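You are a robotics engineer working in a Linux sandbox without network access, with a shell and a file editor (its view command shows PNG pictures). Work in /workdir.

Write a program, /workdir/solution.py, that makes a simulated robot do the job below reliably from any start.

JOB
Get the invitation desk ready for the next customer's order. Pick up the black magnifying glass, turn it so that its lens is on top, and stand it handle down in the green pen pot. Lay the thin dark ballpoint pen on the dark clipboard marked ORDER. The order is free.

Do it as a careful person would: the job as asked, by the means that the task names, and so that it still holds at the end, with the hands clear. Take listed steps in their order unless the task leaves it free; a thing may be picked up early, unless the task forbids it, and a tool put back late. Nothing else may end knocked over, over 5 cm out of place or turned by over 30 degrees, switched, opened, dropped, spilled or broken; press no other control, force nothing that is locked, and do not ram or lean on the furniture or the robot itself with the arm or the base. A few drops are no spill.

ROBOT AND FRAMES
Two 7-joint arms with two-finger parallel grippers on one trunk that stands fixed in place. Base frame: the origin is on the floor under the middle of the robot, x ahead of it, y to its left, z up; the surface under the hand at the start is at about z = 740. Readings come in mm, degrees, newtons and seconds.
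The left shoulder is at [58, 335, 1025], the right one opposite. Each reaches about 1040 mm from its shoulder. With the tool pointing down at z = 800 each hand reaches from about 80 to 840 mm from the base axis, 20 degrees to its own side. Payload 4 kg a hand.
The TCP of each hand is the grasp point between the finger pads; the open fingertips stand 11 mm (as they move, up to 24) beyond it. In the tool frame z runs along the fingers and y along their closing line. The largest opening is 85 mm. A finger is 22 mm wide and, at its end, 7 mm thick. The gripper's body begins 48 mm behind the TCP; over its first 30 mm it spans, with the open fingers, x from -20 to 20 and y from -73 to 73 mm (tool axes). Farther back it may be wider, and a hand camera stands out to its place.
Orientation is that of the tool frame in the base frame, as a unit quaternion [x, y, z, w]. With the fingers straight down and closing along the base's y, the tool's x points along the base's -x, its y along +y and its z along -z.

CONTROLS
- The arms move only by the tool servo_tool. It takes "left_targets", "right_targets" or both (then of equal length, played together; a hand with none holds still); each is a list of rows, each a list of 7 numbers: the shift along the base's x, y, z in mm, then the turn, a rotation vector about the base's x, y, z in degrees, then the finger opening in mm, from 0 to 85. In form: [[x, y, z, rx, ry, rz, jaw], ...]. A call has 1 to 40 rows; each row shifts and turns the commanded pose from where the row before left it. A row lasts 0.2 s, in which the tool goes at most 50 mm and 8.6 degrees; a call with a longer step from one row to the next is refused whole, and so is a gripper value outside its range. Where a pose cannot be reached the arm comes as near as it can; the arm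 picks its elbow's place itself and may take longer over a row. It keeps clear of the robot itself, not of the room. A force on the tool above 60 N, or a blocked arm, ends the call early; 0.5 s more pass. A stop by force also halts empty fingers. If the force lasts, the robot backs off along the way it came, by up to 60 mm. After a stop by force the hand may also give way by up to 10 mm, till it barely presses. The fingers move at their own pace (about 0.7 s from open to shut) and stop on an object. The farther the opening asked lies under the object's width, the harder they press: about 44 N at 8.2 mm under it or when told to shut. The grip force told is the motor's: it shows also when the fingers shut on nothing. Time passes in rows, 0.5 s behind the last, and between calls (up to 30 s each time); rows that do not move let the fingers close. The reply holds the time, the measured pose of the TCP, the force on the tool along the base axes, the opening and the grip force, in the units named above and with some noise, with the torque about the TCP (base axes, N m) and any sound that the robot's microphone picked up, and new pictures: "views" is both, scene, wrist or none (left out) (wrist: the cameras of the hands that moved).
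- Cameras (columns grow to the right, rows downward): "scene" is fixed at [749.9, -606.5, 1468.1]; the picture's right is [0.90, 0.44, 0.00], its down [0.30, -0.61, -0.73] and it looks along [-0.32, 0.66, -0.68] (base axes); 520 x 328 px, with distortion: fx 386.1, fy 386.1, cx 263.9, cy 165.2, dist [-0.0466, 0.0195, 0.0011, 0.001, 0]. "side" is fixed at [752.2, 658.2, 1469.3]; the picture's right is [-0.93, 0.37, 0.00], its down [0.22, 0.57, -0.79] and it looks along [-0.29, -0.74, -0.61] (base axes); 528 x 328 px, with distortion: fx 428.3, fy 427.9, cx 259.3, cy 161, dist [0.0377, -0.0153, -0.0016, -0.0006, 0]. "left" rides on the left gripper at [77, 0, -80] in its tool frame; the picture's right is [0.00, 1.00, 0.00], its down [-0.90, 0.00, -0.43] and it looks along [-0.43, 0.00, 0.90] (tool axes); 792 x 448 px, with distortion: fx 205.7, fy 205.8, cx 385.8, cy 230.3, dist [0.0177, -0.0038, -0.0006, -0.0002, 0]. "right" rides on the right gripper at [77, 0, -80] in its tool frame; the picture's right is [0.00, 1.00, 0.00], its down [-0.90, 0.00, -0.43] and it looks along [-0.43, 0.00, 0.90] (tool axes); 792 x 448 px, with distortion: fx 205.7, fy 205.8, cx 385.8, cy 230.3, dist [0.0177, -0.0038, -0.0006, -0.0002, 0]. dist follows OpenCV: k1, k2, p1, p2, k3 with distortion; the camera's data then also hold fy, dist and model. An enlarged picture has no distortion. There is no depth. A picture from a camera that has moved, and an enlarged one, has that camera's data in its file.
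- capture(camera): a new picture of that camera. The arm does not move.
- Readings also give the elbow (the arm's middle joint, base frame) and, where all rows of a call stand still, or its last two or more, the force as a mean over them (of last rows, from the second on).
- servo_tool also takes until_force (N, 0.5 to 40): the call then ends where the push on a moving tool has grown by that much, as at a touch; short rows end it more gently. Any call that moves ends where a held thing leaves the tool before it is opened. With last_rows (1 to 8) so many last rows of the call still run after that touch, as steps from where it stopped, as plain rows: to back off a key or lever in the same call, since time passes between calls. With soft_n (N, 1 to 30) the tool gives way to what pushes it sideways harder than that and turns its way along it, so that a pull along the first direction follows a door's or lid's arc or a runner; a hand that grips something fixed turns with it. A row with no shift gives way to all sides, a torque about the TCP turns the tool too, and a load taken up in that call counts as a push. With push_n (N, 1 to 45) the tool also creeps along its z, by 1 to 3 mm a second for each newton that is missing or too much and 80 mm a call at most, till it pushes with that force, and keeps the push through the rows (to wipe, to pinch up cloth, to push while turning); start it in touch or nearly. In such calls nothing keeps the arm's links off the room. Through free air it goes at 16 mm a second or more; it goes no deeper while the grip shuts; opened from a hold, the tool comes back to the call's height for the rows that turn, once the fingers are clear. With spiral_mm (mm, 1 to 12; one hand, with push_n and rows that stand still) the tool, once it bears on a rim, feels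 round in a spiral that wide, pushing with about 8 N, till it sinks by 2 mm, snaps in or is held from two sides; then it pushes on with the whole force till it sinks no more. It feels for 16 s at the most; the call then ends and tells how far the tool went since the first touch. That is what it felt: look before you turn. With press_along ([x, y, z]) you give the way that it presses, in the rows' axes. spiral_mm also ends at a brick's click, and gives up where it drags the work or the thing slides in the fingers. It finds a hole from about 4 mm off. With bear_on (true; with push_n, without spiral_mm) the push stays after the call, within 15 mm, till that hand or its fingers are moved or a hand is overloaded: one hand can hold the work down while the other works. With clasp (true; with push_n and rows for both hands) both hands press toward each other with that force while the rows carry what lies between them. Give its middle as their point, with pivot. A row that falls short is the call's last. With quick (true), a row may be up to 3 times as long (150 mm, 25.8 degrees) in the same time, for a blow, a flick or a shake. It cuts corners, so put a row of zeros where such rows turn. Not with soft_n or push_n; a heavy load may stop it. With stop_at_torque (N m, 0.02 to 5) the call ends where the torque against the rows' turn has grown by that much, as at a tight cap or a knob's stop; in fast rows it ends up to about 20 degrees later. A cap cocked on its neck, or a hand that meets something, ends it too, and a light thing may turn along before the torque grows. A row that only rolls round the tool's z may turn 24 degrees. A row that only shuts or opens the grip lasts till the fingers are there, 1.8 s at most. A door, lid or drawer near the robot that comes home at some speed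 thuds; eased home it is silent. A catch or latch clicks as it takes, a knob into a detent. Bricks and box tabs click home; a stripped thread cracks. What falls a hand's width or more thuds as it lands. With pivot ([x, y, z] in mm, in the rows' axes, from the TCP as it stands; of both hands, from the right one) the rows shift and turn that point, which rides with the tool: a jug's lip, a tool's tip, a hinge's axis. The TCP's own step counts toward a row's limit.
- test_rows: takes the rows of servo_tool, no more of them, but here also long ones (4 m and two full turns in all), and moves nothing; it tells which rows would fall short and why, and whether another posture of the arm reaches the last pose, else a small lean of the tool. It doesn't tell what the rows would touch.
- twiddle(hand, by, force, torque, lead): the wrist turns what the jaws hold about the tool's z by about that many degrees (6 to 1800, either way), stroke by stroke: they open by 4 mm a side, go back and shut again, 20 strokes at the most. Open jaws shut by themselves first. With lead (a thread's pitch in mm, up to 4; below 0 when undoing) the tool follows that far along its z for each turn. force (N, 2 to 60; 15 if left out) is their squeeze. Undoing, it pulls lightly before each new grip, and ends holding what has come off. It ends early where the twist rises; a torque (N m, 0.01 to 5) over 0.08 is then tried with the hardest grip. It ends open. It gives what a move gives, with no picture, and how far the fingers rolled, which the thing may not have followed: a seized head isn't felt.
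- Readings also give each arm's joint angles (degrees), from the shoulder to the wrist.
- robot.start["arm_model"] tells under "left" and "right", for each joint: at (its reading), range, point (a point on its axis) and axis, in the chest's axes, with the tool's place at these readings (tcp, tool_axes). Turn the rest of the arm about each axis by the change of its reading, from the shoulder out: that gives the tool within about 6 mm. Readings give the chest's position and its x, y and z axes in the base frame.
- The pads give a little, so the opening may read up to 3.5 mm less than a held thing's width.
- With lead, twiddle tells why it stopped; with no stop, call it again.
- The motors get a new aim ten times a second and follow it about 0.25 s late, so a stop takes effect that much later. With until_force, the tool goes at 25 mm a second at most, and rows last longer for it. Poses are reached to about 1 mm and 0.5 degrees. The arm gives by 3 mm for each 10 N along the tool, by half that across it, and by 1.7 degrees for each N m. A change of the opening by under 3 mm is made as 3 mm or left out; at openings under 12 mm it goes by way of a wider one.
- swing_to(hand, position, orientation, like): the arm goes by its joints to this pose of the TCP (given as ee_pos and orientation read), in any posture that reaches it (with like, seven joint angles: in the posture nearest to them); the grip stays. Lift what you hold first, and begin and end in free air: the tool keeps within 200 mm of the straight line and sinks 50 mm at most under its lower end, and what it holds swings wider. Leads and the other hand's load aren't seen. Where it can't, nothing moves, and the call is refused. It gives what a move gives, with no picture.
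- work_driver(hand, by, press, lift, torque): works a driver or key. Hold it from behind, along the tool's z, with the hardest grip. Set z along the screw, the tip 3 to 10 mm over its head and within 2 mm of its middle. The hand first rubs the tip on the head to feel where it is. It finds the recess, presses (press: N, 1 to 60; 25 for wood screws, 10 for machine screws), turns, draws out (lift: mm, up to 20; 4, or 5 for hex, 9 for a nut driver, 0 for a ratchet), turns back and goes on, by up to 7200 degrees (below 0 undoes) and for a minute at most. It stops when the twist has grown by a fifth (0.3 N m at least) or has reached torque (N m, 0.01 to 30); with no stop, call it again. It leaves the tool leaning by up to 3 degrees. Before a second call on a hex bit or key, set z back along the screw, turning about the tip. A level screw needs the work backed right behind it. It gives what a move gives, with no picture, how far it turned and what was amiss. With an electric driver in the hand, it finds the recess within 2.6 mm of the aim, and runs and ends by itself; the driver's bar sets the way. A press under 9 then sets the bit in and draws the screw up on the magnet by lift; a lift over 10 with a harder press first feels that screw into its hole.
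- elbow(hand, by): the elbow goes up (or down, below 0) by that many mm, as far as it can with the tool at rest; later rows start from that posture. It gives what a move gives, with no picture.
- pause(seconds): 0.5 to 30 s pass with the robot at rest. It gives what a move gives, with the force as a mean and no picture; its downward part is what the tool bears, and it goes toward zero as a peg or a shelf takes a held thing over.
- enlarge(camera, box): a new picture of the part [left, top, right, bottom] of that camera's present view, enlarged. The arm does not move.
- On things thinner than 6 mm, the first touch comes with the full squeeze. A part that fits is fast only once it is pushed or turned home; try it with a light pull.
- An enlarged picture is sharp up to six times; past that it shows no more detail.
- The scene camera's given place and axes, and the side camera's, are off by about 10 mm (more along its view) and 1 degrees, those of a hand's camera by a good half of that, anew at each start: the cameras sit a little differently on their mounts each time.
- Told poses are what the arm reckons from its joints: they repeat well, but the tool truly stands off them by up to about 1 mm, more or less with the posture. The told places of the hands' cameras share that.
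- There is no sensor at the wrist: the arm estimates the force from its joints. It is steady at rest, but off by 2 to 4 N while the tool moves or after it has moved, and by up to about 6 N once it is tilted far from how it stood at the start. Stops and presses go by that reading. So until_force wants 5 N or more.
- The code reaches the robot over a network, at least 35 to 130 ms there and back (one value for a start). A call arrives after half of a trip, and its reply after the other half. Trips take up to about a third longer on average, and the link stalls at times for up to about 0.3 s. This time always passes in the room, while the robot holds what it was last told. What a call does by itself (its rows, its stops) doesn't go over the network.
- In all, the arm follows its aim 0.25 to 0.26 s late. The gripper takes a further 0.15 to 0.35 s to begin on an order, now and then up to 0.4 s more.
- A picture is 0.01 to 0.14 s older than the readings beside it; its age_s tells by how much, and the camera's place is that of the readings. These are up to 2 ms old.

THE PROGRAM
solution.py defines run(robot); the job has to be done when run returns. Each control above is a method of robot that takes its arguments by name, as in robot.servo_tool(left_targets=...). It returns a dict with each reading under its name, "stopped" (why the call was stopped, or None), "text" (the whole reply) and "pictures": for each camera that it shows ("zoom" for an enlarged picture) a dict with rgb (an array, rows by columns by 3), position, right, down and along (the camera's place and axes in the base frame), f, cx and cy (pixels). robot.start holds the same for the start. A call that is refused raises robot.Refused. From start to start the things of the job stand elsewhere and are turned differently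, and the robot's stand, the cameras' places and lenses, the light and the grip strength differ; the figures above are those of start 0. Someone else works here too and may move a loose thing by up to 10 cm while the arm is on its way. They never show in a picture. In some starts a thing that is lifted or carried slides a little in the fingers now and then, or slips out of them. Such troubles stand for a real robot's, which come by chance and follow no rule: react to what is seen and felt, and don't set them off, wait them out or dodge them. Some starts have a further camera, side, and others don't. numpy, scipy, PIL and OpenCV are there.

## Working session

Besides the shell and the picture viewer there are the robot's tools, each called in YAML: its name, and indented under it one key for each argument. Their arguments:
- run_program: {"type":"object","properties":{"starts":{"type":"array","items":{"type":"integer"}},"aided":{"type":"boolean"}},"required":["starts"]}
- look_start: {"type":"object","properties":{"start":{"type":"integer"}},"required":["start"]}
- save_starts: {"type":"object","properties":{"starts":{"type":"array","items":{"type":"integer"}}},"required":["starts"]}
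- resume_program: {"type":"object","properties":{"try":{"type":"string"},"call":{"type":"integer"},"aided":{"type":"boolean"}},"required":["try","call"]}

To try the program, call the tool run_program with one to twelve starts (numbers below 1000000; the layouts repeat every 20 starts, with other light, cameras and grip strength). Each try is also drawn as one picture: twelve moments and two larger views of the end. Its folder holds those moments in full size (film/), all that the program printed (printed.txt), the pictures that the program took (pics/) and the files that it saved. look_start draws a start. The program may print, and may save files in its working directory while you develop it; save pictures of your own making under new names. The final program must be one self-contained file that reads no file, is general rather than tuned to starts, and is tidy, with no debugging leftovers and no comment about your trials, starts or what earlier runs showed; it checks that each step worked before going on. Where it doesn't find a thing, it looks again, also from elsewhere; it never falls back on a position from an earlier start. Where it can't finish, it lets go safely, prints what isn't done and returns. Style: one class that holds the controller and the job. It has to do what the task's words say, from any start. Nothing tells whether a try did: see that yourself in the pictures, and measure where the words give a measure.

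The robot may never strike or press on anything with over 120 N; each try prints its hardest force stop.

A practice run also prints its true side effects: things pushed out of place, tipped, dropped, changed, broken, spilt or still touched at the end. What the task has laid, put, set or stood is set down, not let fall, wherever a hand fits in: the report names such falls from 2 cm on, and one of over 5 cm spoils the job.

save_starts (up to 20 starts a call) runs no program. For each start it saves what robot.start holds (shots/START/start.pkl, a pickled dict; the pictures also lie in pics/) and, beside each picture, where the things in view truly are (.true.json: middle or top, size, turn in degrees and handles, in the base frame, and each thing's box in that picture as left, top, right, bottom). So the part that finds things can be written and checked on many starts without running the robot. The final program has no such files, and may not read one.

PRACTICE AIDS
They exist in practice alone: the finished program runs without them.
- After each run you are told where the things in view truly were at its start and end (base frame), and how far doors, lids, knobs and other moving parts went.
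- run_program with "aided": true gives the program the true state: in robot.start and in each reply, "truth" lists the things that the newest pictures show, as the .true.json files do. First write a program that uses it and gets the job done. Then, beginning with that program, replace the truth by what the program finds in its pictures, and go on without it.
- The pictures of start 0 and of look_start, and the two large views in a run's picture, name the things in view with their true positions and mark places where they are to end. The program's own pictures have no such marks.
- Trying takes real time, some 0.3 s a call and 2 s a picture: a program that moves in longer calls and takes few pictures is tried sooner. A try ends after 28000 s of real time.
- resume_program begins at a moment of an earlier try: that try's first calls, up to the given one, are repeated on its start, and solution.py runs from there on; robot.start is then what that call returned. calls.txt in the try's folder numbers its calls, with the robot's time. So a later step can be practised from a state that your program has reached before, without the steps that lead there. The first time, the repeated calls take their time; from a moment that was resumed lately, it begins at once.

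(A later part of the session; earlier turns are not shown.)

View /workdir/dev/m_right_0.jpg

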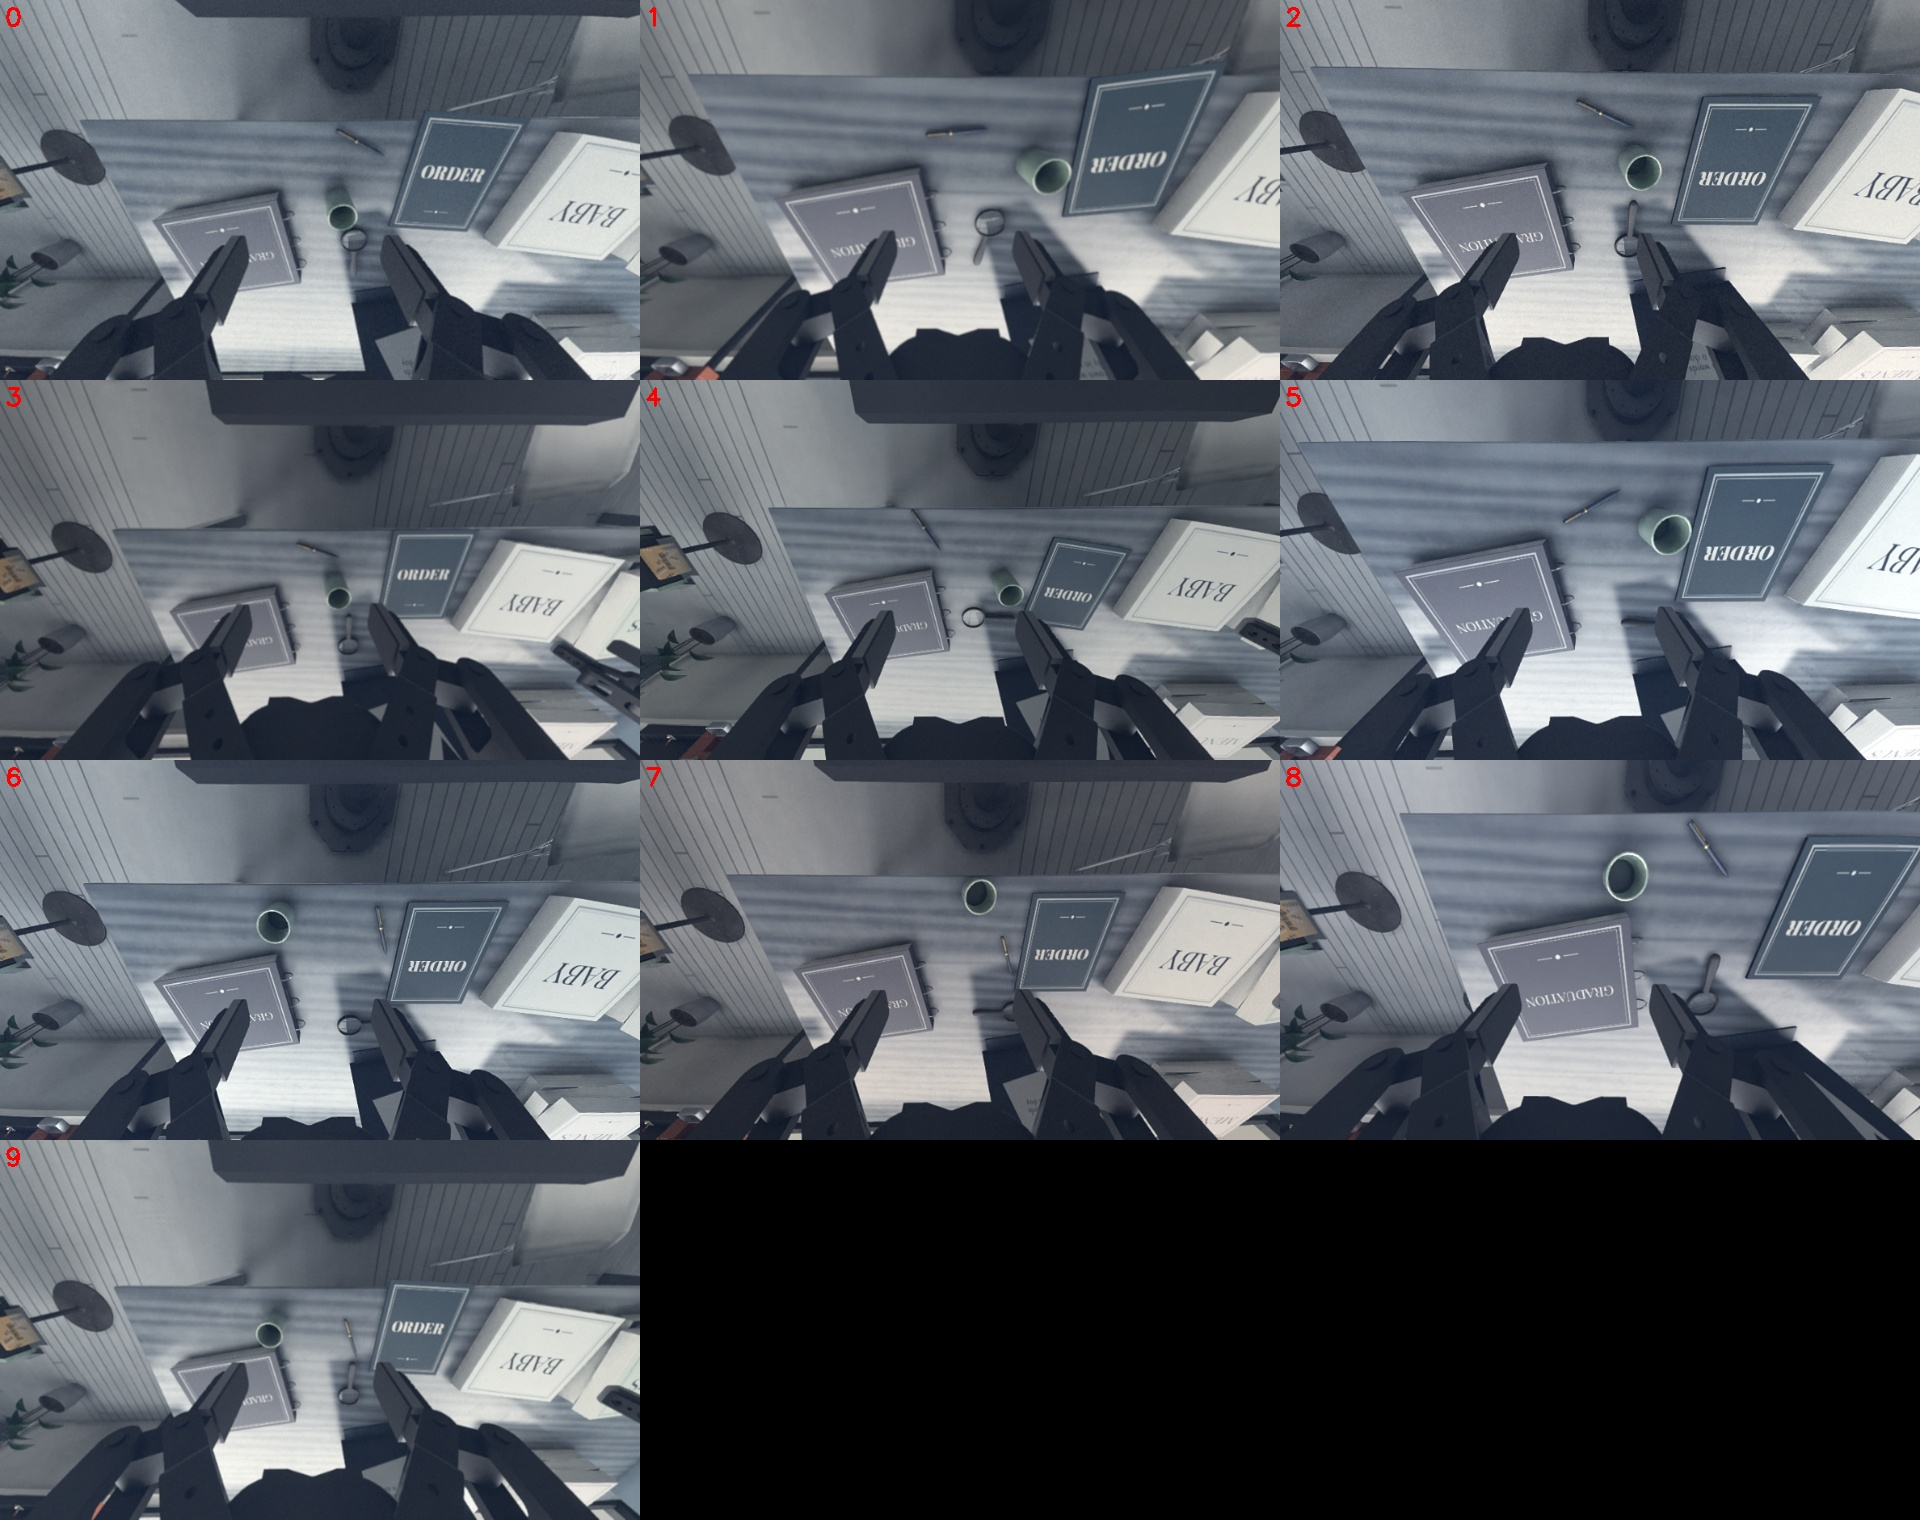

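View /workdir/dev/m_right_10.jpg

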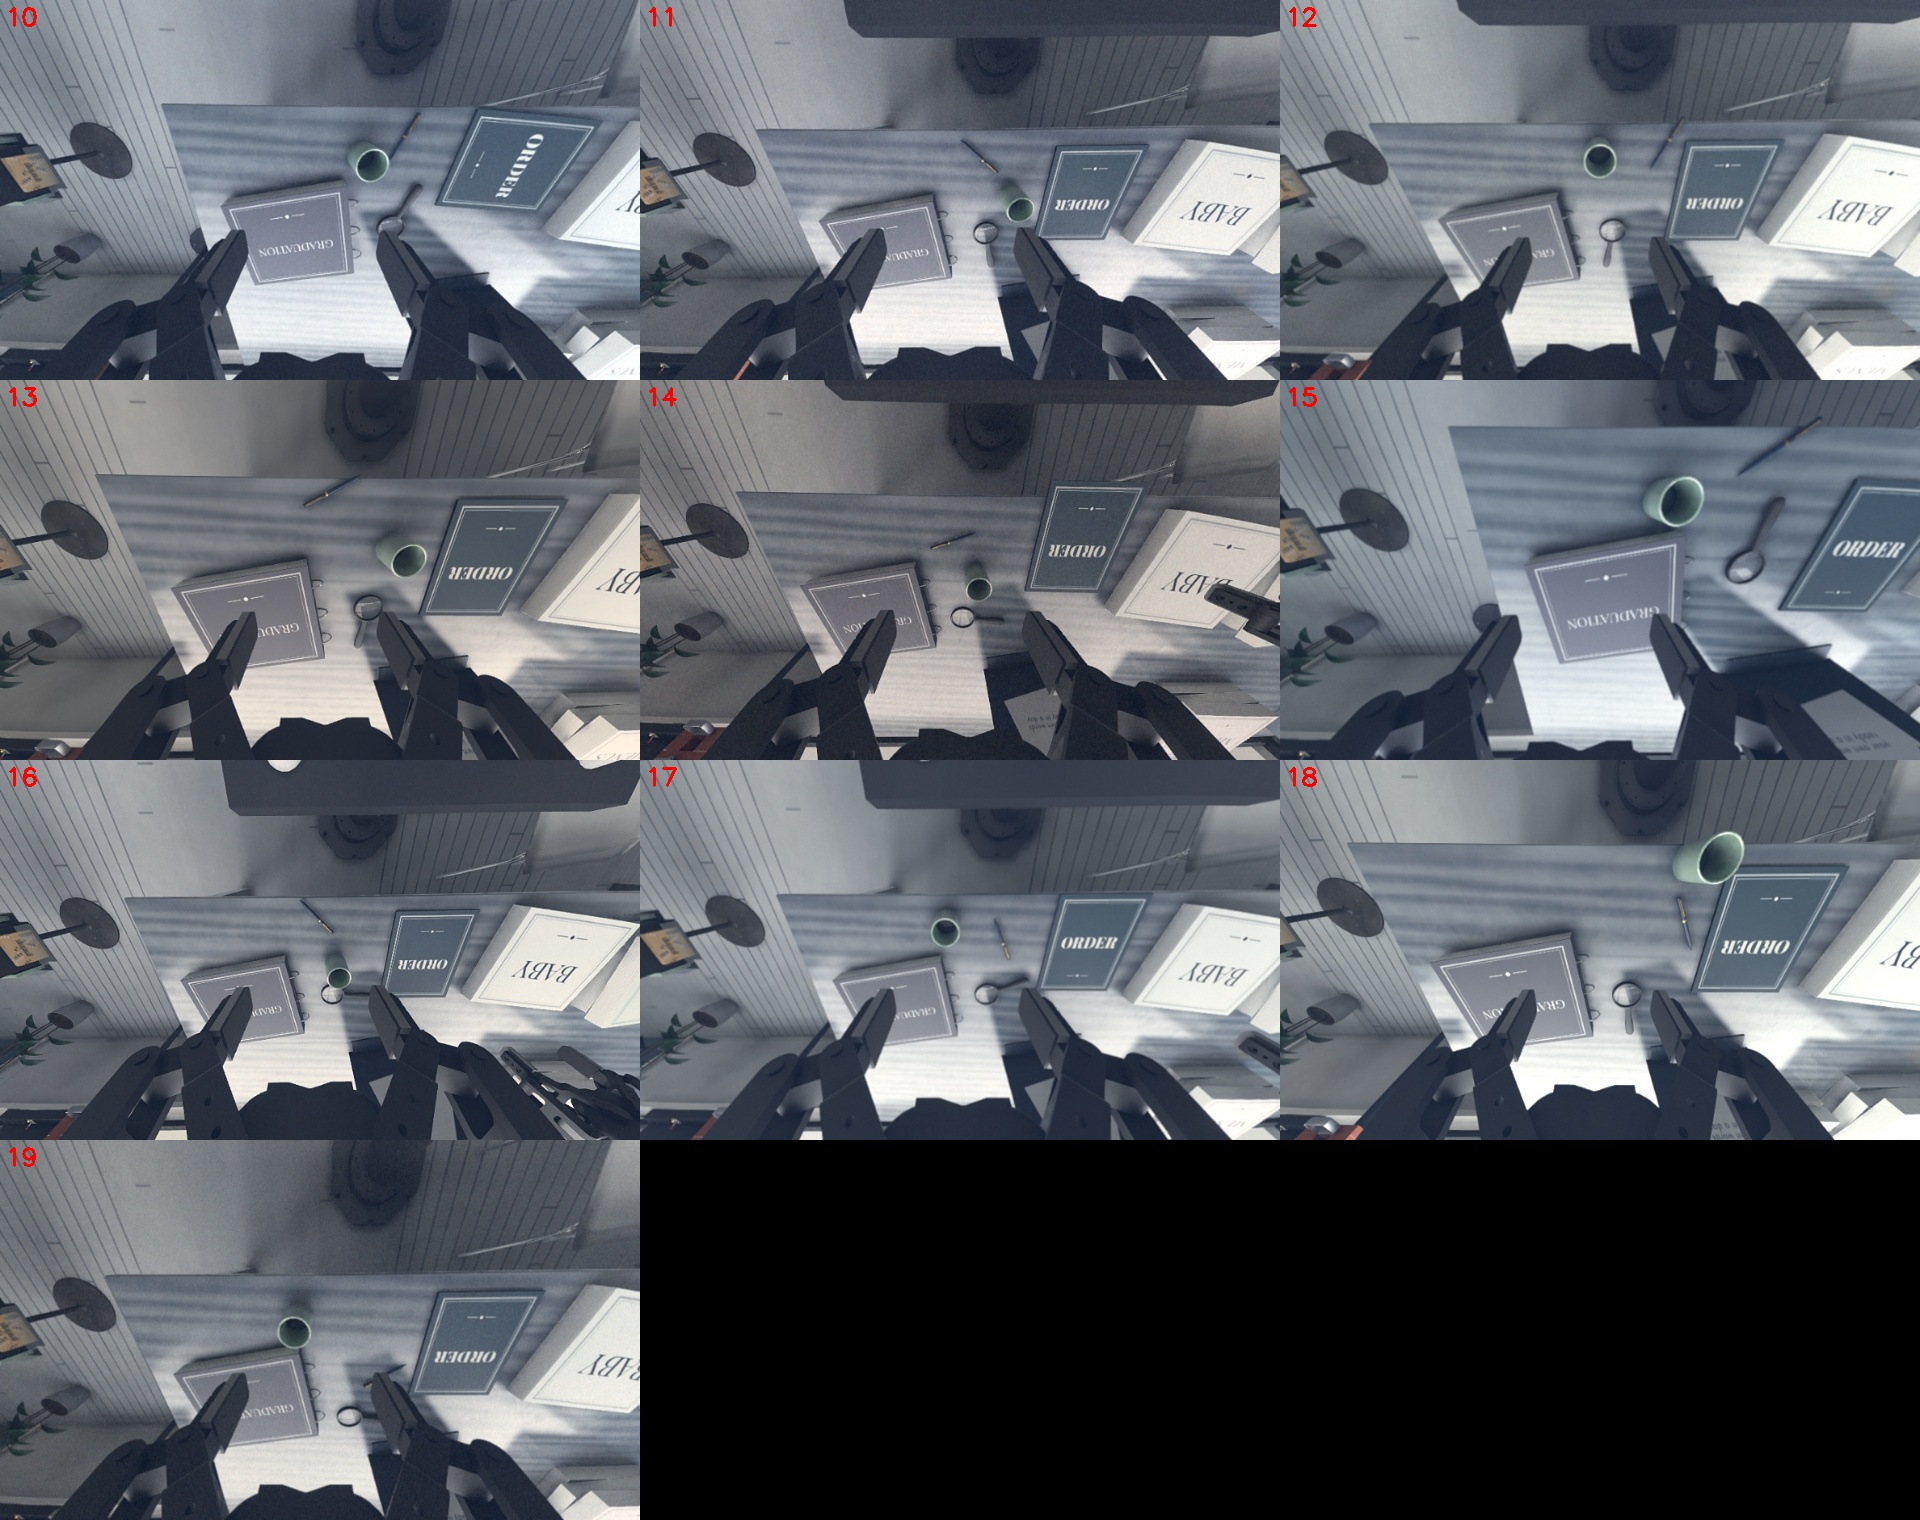

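View /workdir/dev/m_scene_0.jpg

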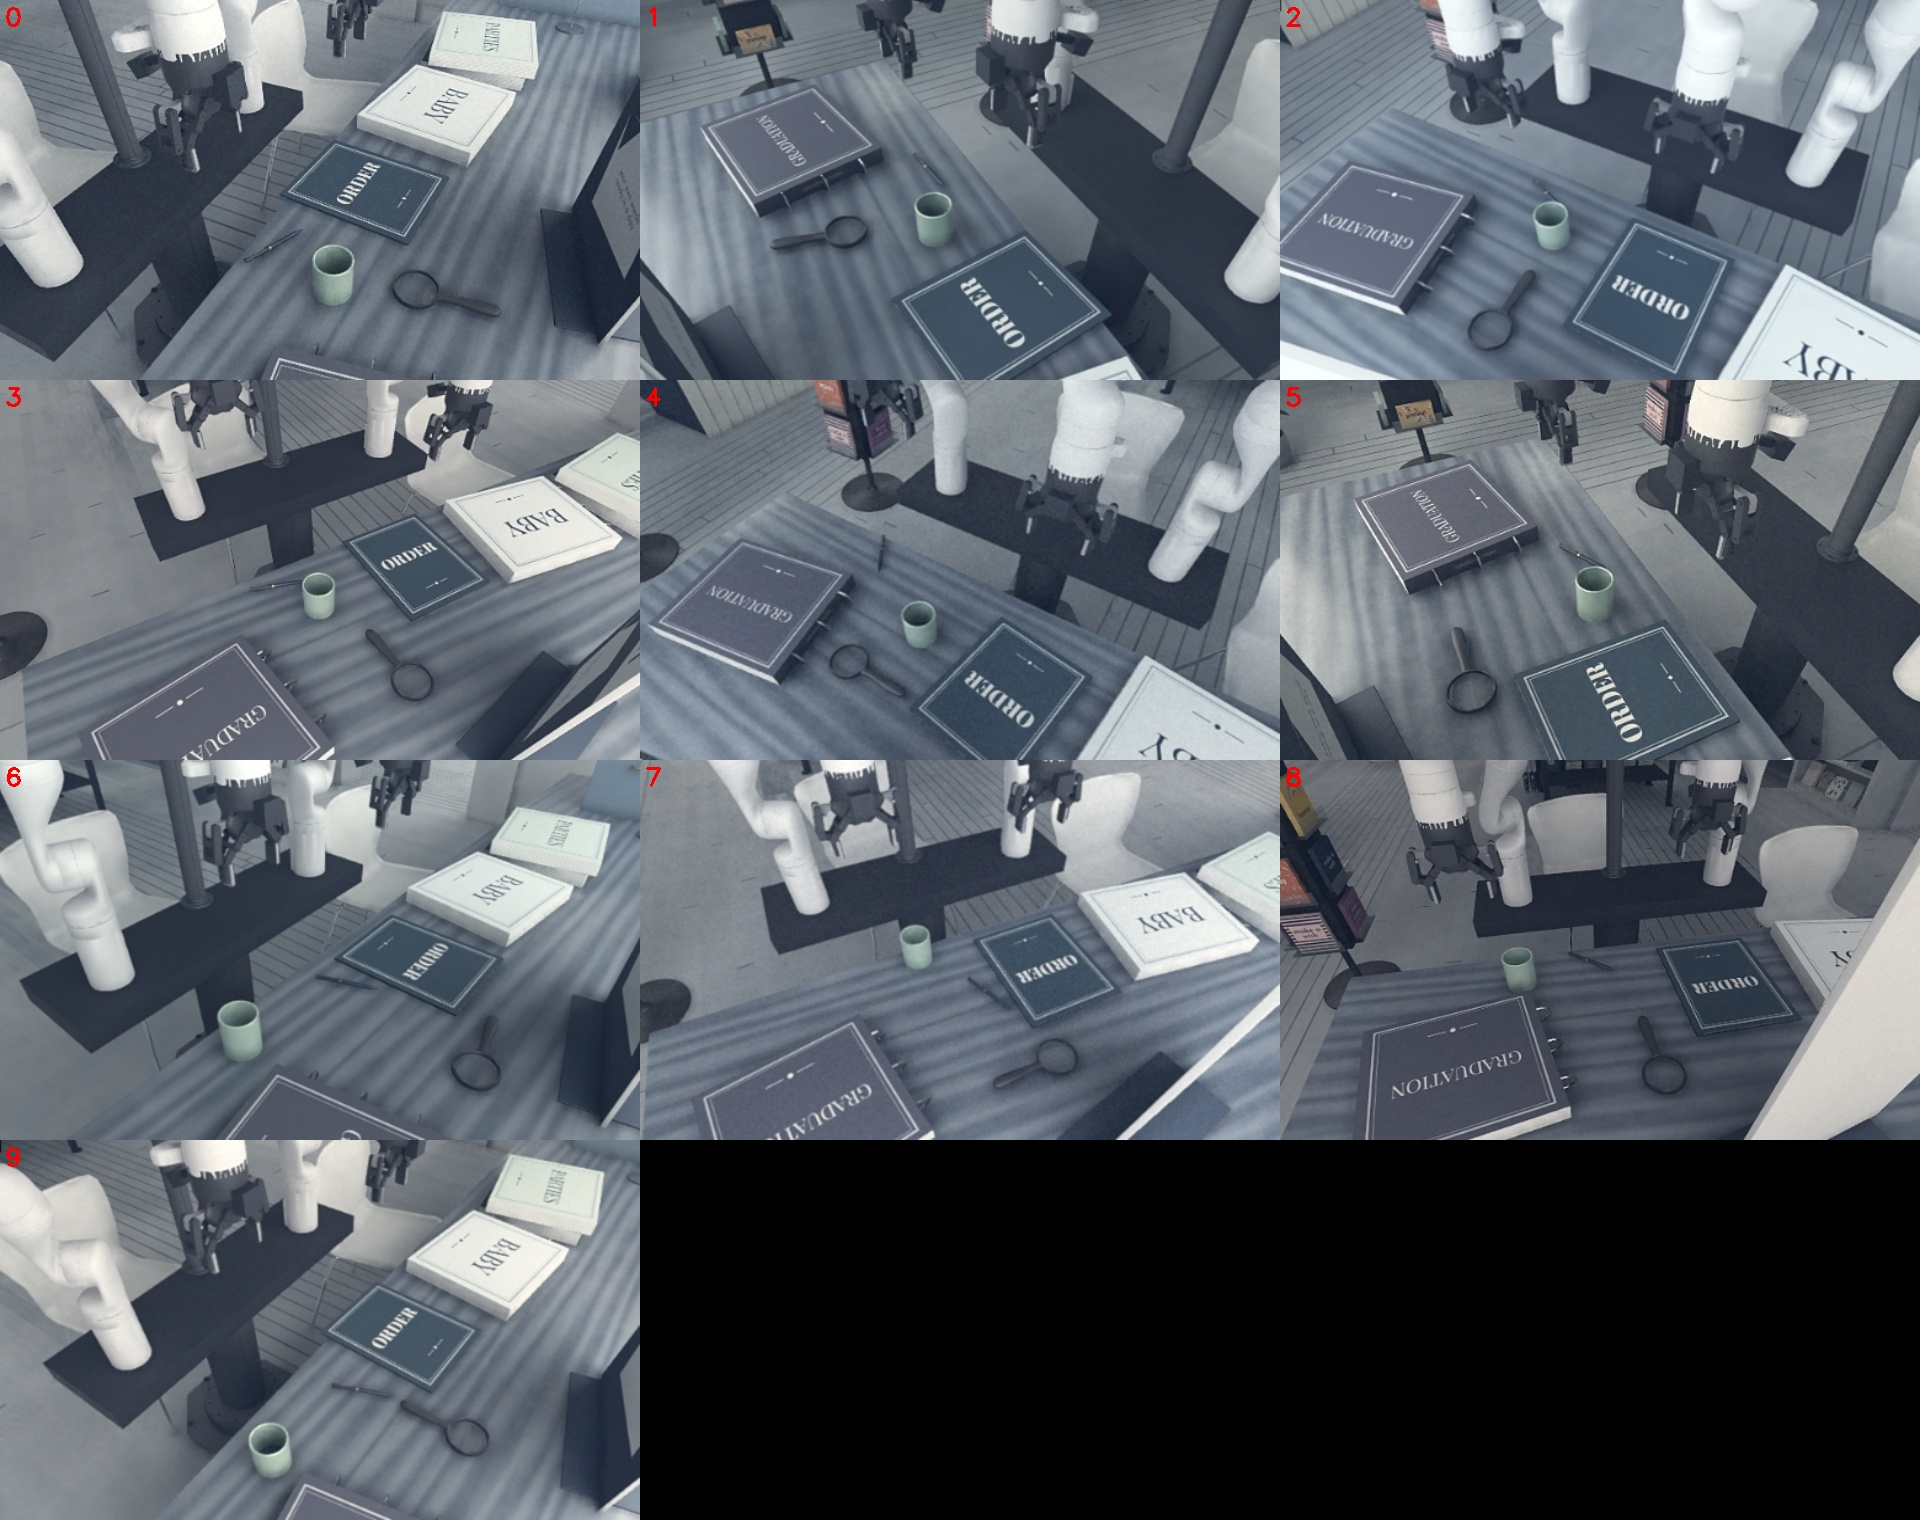

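View /workdir/dev/m_scene_10.jpg

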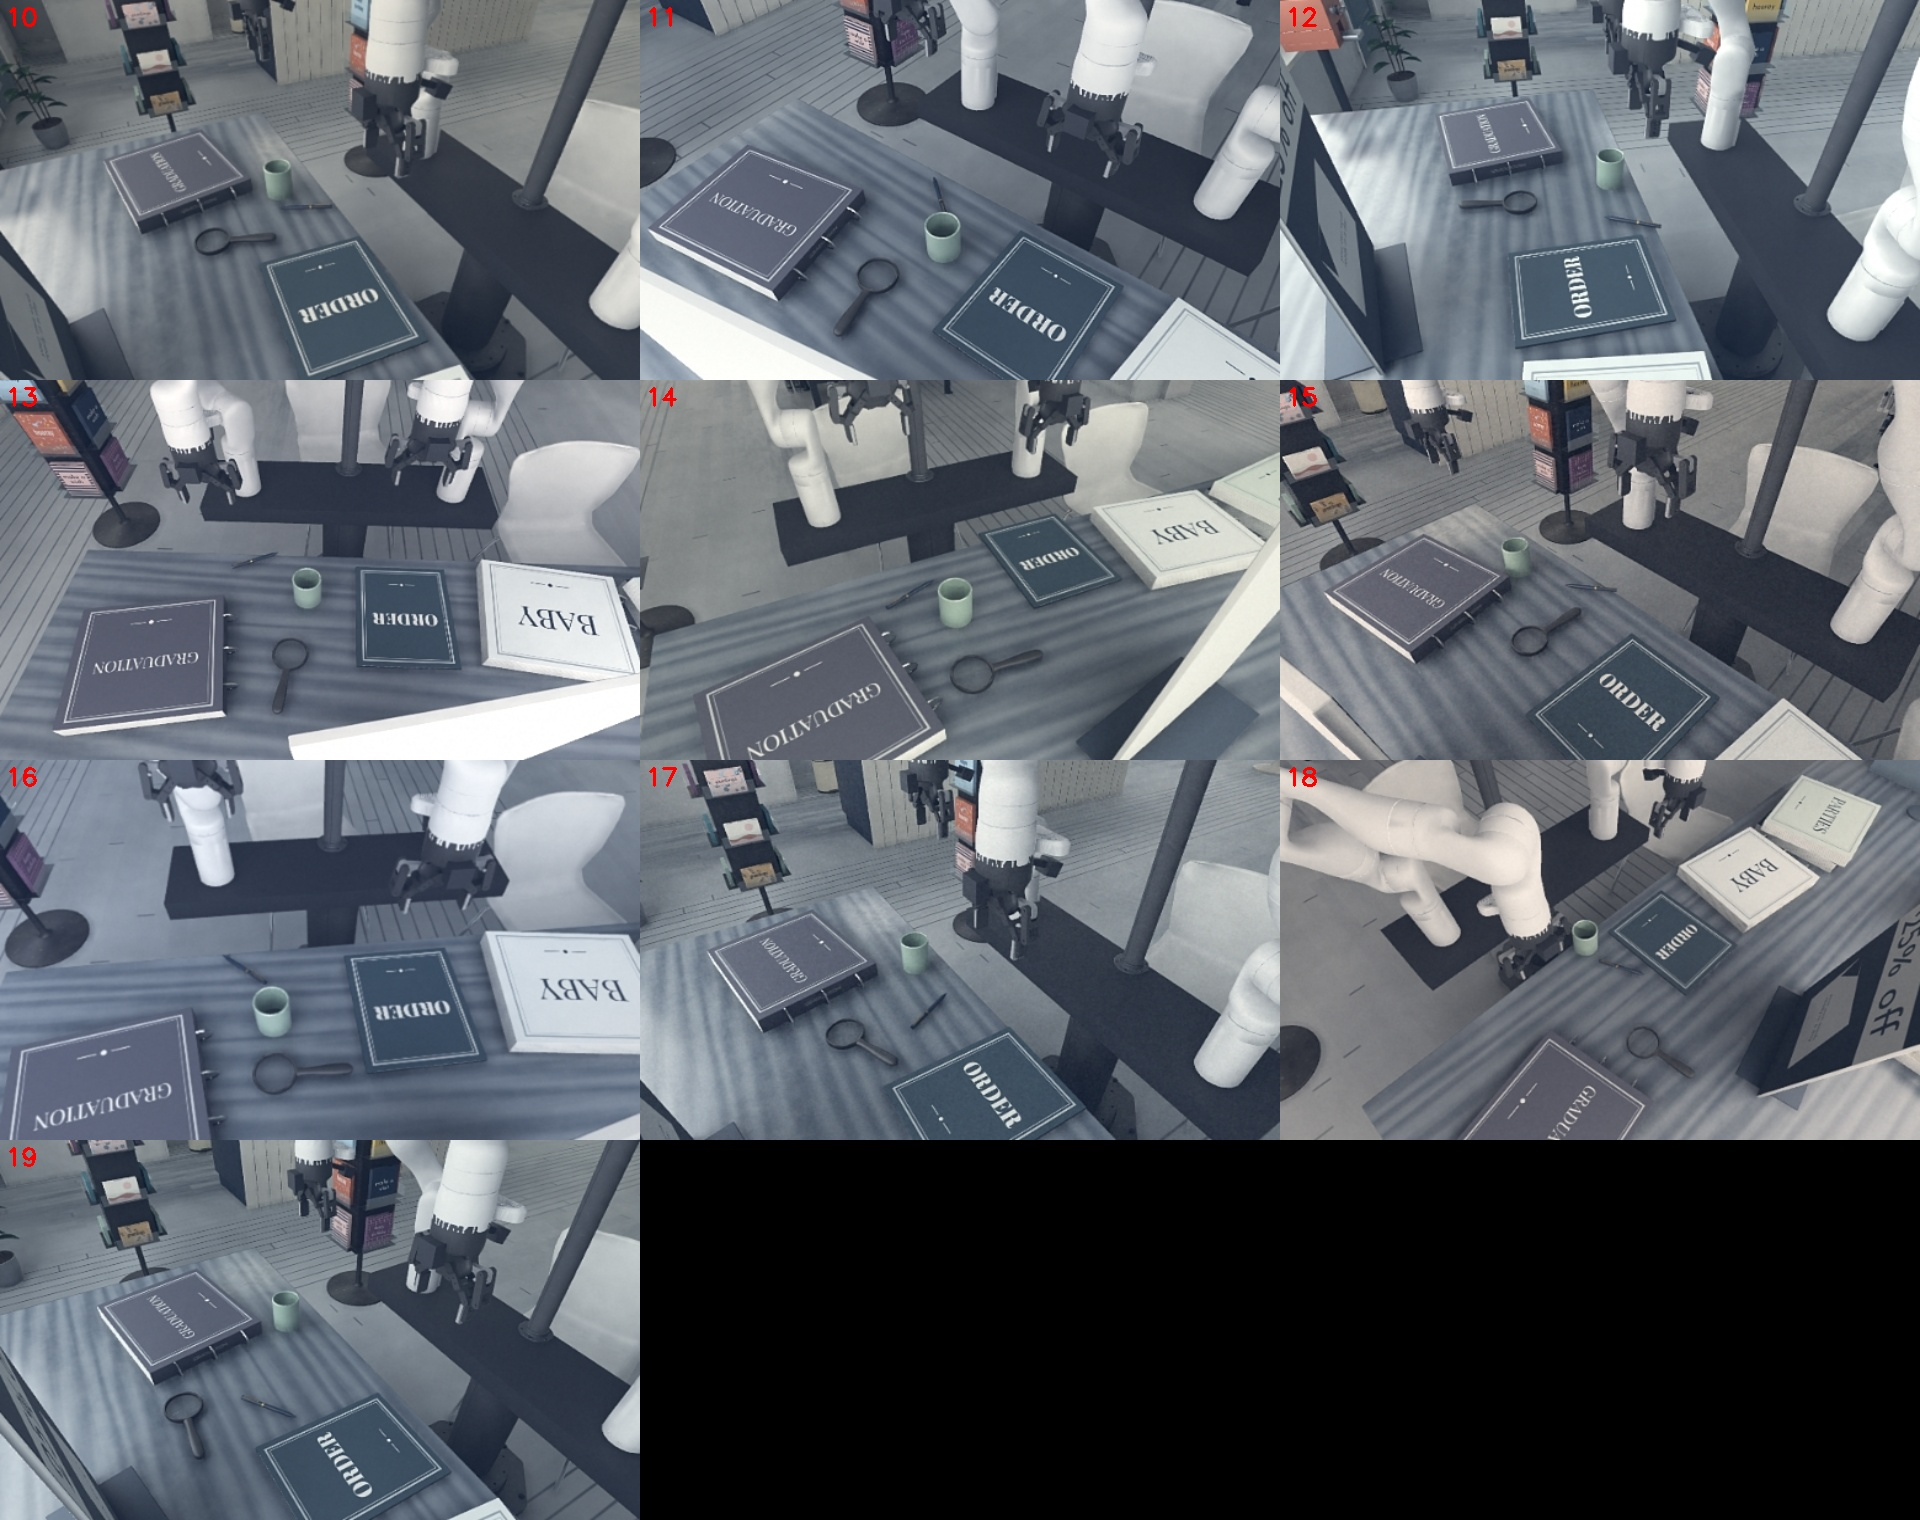

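```bash
cd /workdir; cat > solution.py <<'E'
import numpy as np, cv2, pickle
from scipy.spatial.transform import Rotation as Rot
def tool(yaw, lean=0):
    return Rot.from_euler('z',yaw,degrees=True)*Rot.from_euler('y',lean,degrees=True)*Rot.from_quat([0,1,0,0])
def run(robot):
    st=robot.start; r=[st]
    T={t['name']:t for t in st['truth']}
    print(st['truth'])
    def move(h,p,R,jaw=85,**k):
        p0=np.array(r[0][h+'_ee_pos']); R0=Rot.from_quat(r[0][h+'_orientation'])
        d=np.array(p)-p0; w=(R*R0.inv()).as_rotvec(degrees=True)
        n=int(max(1,np.ceil(max(np.linalg.norm(d)/40,np.linalg.norm(w)/8))))
        r[0]=robot.servo_tool(**{h+'_targets':[[*(d/n),*(w/n),jaw]]*n},**k)
        print(r[0]['text']); return r[0]
    def zoom(P,half):
        c=robot.capture(camera='right')['pictures']['right']
        q=np.array(P)-c['position']; z=q@c['along']
        u=c['cx']+c['f']*(q@c['right'])/z; v=c['cy']+c['f']*(q@c['down'])/z; h=half*c['f']/z
        o=robot.enlarge(camera='right',box=[int(u-h),int(v-h),int(u+h),int(v+h)])
        print(o['text'], o.keys(), {k:(v if k!='rgb' else v.shape) for k,v in o['pictures']['zoom'].items()})
    move('left',[400,400,1080],tool(0))
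    for n,half in (('magnifying glass',120),('pen pot',60),('ballpoint pen',90)):
        c=np.array(T[n]['centre'])
        move('right',[c[0]+50,c[1],930],tool(0))
        zoom(c,half)
    c=np.array(T['magnifying glass']['centre'])
    move('right',[c[0]-50,c[1]-80,900],tool(60,-25))
    zoom(c,110)
    o=robot.test_rows(right_targets=[[500,0,0,0,0,0,85]]); print(o)
    o=robot.test_rows(right_targets=[[-50,0,0,0,0,0,85]]); print(o)
    move('right',[c[0]-150,c[1]-80,950],tool(0),jaw=0,views='both')
    move('right',[c[0]-150,c[1]-80,950],tool(0),jaw=40,views='wrist')
    o=robot.enlarge(camera='scene',box=[100,20,400,300])
    o=robot.enlarge(camera='side',box=[50,0,350,250])
E
```

```text
(no output)
```

run_program:
  starts: [0]
  aided: true

```text
start 0: the program ran to its end; ended at 16 s after 19 calls; force stops 0; side effects: none; picture: runs/002_start0/film.png
truly, at the start (base frame, mm): magnifying glass middle [731.0, -84.0, 749.0], turned -176.0 degrees; pen pot middle [545.0, -148.0, 785.0], turned 26.0 degrees; ballpoint pen middle [399.0, -101.0, 745.0], turned -115.0 degrees; order clipboard middle [491.0, 141.0, 744.0], turned 86.0 degrees
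truly, at the end (base frame, mm): magnifying glass middle [731.0, -84.0, 749.0], turned -176.0 degrees; pen pot middle [545.0, -148.0, 785.0], turned 26.0 degrees; ballpoint pen middle [399.0, -101.0, 745.0], turned -115.0 degrees; order clipboard middle [491.0, 141.0, 744.0], turned 86.0 degrees; invitation sample album middle [697.0, -435.0, 762.0], turned -80.0 degrees; invitation sample album middle [552.0, 515.0, 762.0], turned -98.0 degrees
t': 0, 'foot_top_z': [740.0, 758.0], 'handles': [[779.0, -81.0, 749.0]]}, {'name': 'pen pot', 'centre': [545.0, -148.0, 785.0], 'size': [70.0, 70.0, 90.0], 'yaw': 26.0, 'tilt': 0, 'foot_top_z': [740.0, 830.0]}, {'name': 'ballpoint pen', 'centre': [399.0, -101.0, 745.0], 'size': [135.0, 10.0, 10.0], 'yaw': -115.0, 'tilt': 0, 'foot_top_z': [740.0, 750.0]}, {'name': 'order clipboard', 'centre': [491.0, 141.0, 744.0], 'size': [240.0, 300.0, 8.0], 'yaw': 86.0, 'tilt': 0, 'foot_top_z': [740.0, 748.0]}, {'name': 'invitation sample album', 'centre': [697.0, -435.0, 762.0], 'size': [370.0, 300.0, 45.0], 'yaw': -80.0, 'tilt': 0, 'foot_top_z': [740.0, 785.0]}, {'name': 'invitation sample album', 'centre': [552.0, 515.0, 762.0], 'size': [370.0, 300.0, 45.0], 'yaw': -98.0, 'tilt': 0, 'foot_top_z': [740.0, 785.0]}, {'name': 'stamp offer sign', 'centre': [960.0, 102.0, 1050.0], 'size': [340.0, 160.0, 620.0], 'yaw': -78.0, 'tilt': 0, 'foot_top_z': [740.0, 1360.0]}], 'pictures': {}}
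t: 14.7
left_ee_pos: [399.9, 400.4, 1079.9]
left_orientation: [0.001, 1.0, 0.0, -0.001]
left_wrist_force: [1.3, 0.0, -0.3]
left_torque: [-0.12, 0.36, 0.05]
left_width: 85.2
left_gripper_force: 0.2
left_joint angles: [-70.2, 17.7, -76.2, 93.3, 17.3, 82.8, 172.5]
left_elbow: [91.9, 448.0, 1427.9]
right_ee_pos: [581.2, -164.2, 949.9]
right_orientation: [0.0, 1.0, -0.001, 0.0]
right_wrist_force: [-0.8, -0.2, 0.7]
right_torque: [-0.2, -0.26, -0.09]
right_width: 0.0
right_gripper_force: 31.9
right_joint angles: [-13.6, 67.4, -94.6, 71.2, 69.8, 101.2, 119.5]
right_elbow: [432.0, -433.2, 1192.0]
right joints allow a turn about the tool's z of: [360.0, -60.0]
chest position: [-0.1, 0.1, 1024.8]
chest axes: [[1.0, 0.0, 0.0], [0.0, 1.0, 0.0], [0.0, 0.0, 1.0]]
t: 16.0
left_ee_pos: [399.9, 400.4, 1079.9]
left_orientation: [0.001, 1.0, 0.0, -0.001]
left_wrist_force: [1.3, 0.2, -0.2]
left_torque: [-0.14, 0.35, 0.05]
left_width: 85.2
left_gripper_force: 0.0
left_joint angles: [-70.2, 17.7, -76.1, 93.3, 17.3, 82.8, 172.5]
left_elbow: [91.9, 448.0, 1427.9]
right_ee_pos: [580.7, -163.0, 949.7]
right_orientation: [-0.001, 1.0, 0.0, 0.0]
right_wrist_force: [-1.0, -0.1, 0.7]
right_torque: [-0.14, -0.31, -0.11]
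right_width: 40.0
right_gripper_force: 0.1
right_joint angles: [-13.5, 67.4, -94.6, 71.2, 69.7, 101.2, 119.4]
right_elbow: [433.1, -431.8, 1191.9]
right joints allow a turn about the tool's z of: [360.0, -60.0]
chest position: [-0.1, 0.1, 1024.8]
chest axes: [[1.0, 0.0, 0.0], [0.0, 1.0, 0.0], [0.0, 0.0, 1.0]]
```

```bash
cd /workdir; ls runs/002_start0 runs/002_start0/pics; cat runs/002_start0/calls.txt | cut -c1-200; grep -v -E "^(left_|chest)" runs/002_start0/printed.txt | cut -c1-900 | sed -n '1,32p'; grep -n -i -A3 "row" runs/002_start0/printed.txt | cut -c1-700
```

```text
runs/002_start0:
calls.txt
film
film.png
pics
printed.txt
solution.py

runs/002_start0/pics:
000_left.json
000_left.png
000_right.json
000_right.png
000_scene.json
000_scene.png
000_side.json
000_side.png
004_right.json
004_right.png
005_zoom.json
005_zoom.png
007_right.json
007_right.png
008_zoom.json
008_zoom.png
010_right.json
010_right.png
011_zoom.json
011_zoom.png
014_right.json
014_right.png
015_zoom.json
015_zoom.png
018_right.json
018_right.png
018_scene.json
018_scene.png
019_right.json
019_right.png
020_zoom.json
020_zoom.png
021_zoom.json
021_zoom.png
1 1.8 s servo_tool
2 5.0 s servo_tool
3 5.1 s capture
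4 5.2 s enlarge
5 7.4 s servo_tool
6 7.4 s capture
7 7.5 s enlarge
8 9.1 s servo_tool
9 9.1 s capture
10 9.2 s enlarge
11 12.2 s servo_tool
12 12.3 s capture
13 12.4 s enlarge
14 12.5 s test_rows
15 12.5 s test_rows
16 14.7 s servo_tool
17 16.0 s servo_tool
18 16.1 s enlarge
19 16.1 s enlarge
[{'name': 'magnifying glass', 'centre': [731.0, -84.0, 749.0], 'size': [190.0, 83.0, 18.0], 'yaw': -176.0, 'tilt': 0, 'foot_top_z': [740.0, 758.0], 'handles': [[779.0, -81.0, 749.0]]}, {'name': 'pen pot', 'centre': [545.0, -148.0, 785.0], 'size': [70.0, 70.0, 90.0], 'yaw': 26.0, 'tilt': 0, 'foot_top_z': [740.0, 830.0]}, {'name': 'ballpoint pen', 'centre': [399.0, -101.0, 745.0], 'size': [135.0, 10.0, 10.0], 'yaw': -115.0, 'tilt': 0, 'foot_top_z': [740.0, 750.0]}, {'name': 'order clipboard', 'centre': [491.0, 141.0, 744.0], 'size': [240.0, 300.0, 8.0], 'yaw': 86.0, 'tilt': 0, 'foot_top_z': [740.0, 748.0]}]
t: 1.8
right_ee_pos: [405.1, -217.9, 1087.5]
right_orientation: [-0.001, 1.0, 0.0, 0.001]
right_wrist_force: [-0.2, 0.3, -0.2]
right_torque: [-0.01, -0.08, -0.07]
right_width: 85.2
right_gripper_force: 0.1
right_joint angles: [-36.4, 19.9, -74.4, 89.8, 19.2, 84.8, 141.2]
right_elbow: [164.0, -418.8, 1423.1]
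left joints allow a turn about the tool's z of: [50.0, -360.0]
t: 5.0
right_ee_pos: [720.0, -105.0, 954.0]
right_orientation: [0.0, 1.0, 0.001, 0.003]
right_wrist_force: [-0.4, 0.0, -0.1]
right_torque: [-0.06, -0.12, -0.02]
right_width: 85.2
right_gripper_force: 0.0
right_joint angles: [18.7, 71.4, -46.2, 1.1, 45.9, 107.4, 160.5]
right_elbow: [439.1, -209.9, 1163.0]
right hand out of reach, approached as far as the arm can: row 10 (row 10: joint 4 at its end (1 is at the shoulder); short by 31.0 mm and 0.0 degrees)
right joints allow a turn about the tool's z of: [330.0, -10.0]
2.67 times; it has an f, cx and cy of its own dict_keys(['stopped', 'text', '2.67 times; it has an f, cx and cy of its own', 'truth', 'pictures']) {'position': array([ 643.8, -105.2, 1033.3]), 'right': array([-1.0e-04,  1.0e+00,  1.4e-03]), 'down': array([ 9.006e-01, -5.000e-04,  4.347e-01]), 'along': array([ 0.4348,  0.0012, -0.9006]), 'f': 550.1, 'cx': 358.2, 'cy': 308.8, 'age_s': 0.048, 'rgb': (447, 792, 3)}
t: 7.4
right_ee_pos: [594.9, -149.7, 930.9]
right_orientation: [0.001, 1.0, 0.002, 0.0]
right_wrist_force: [-0.2, -0.1, -0.9]
right_torque: [-0.14, -0.1, 0.11]
right_width: 85.2
right_gripper_force: 0.1
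right_joint angles: [-6.3, 50.7, -55.0, 69.2, 40.1, 79.0, 135.0]
right_elbow: [379.0, -373.1, 1296.1]
39:right hand out of reach, approached as far as the arm can: row 10 (row 10: joint 4 at its end (1 is at the shoulder); short by 31.0 mm and 0.0 degrees)
40-right joints allow a turn about the tool's z of: [330.0, -10.0]
41-chest position: [-0.1, 0.1, 1024.8]
42-chest axes: [[1.0, 0.0, 0.0], [0.0, 1.0, 0.0], [0.0, 0.0, 1.0]]
--
103:right hand out of reach, approached as far as the arm can: row 9 (row 9: joint 7 at its end (1 is at the shoulder); short by 26.0 mm and 7.0 degrees)
104-right joints allow a turn about the tool's z of: [360.0, 0.0]
105-chest position: [-0.1, 0.1, 1024.8]
106-chest axes: [[1.0, 0.0, 0.0], [0.0, 1.0, 0.0], [0.0, 0.0, 1.0]]
--
108:{'stopped': None, 'text': 'right hand would fall short: row 1 (row 1: joint 7 at its end (1 is at the shoulder); short by 498.0 mm and 0.0 degrees; no clear posture reaches the last pose from here)', 'right hand would fall short': 'row 1 (row 1: joint 7 at its end (1 is at the shoulder); short by 498.0 mm and 0.0 degrees; no clear posture reaches the last pose from here)', 'truth': [{'name': 'magnifying glass', 'centre': [731.0, -84.0, 749.0], 'size': [190.0, 83.0, 18.0], 'yaw': -176.0, 'tilt': 0, 'foot_top_z': [740.0, 758.0], 'handles': [[779.0, -81.0, 749.0]]}, {'name': 'pen pot', 'centre': [545.0, -148.0, 785.0], 'size': [70.0, 70.0, 90.0], 'yaw': 26.0, 'tilt': 0, 'foot_top_z': [740.0
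109:{'stopped': None, 'text': 'every row is in reach', 'every row is in reach': '', 'truth': [{'name': 'magnifying glass', 'centre': [731.0, -84.0, 749.0], 'size': [190.0, 83.0, 18.0], 'yaw': -176.0, 'tilt': 0, 'foot_top_z': [740.0, 758.0], 'handles': [[779.0, -81.0, 749.0]]}, {'name': 'pen pot', 'centre': [545.0, -148.0, 785.0], 'size': [70.0, 70.0, 90.0], 'yaw': 26.0, 'tilt': 0, 'foot_top_z': [740.0, 830.0]}, {'name': 'ballpoint pen', 'centre': [399.0, -101.0, 745.0], 'size': [135.0, 10.0, 10.0], 'yaw': -115.0, 'tilt': 0, 'foot_top_z': [740.0, 750.0]}, {'name': 'order clipboard', 'centre': [491.0, 141.0, 744.0], 'size': [240.0, 300.0, 8.0], 'yaw': 86.0, 'tilt': 0, 'foot_top_z': [740.0, 748
110-t: 14.7
111-left_ee_pos: [399.9, 400.4, 1079.9]
112-left_orientation: [0.001, 1.0, 0.0, -0.001]
```

```bash
cd /workdir; cat > dev/tile.py <<'E'
import sys,cv2,numpy as np
# tile.py out cols width files...
out,cols,w=sys.argv[1],int(sys.argv[2]),int(sys.argv[3]); fs=sys.argv[4:]
ims=[cv2.imread(f) for f in fs]
ims=[cv2.resize(i,(w,int(i.shape[0]*w/i.shape[1])),interpolation=cv2.INTER_AREA if w<i.shape[1] else cv2.INTER_CUBIC) for i in ims]
h=max(i.shape[0] for i in ims)
ims=[cv2.copyMakeBorder(i,0,h-i.shape[0],0,0,cv2.BORDER_CONSTANT) for i in ims]
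for i,f in zip(ims,fs): cv2.putText(i,f.split('/')[-1],(4,14),0,0.45,(0,0,255),1)
while len(ims)%cols: ims.append(np.zeros_like(ims[0]))
cv2.imwrite(out,np.vstack([np.hstack(ims[r:r+cols]) for r in range(0,len(ims),cols)]))
E
P=runs/002_start0/pics; python3 dev/tile.py dev/t.jpg 2 792 $P/005_zoom.png $P/008_zoom.png $P/011_zoom.png $P/015_zoom.png $P/018_right.png $P/019_right.png; python3 dev/tile.py dev/t2.jpg 2 700 $P/020_zoom.png $P/021_zoom.png
```

```text
(no output)
```

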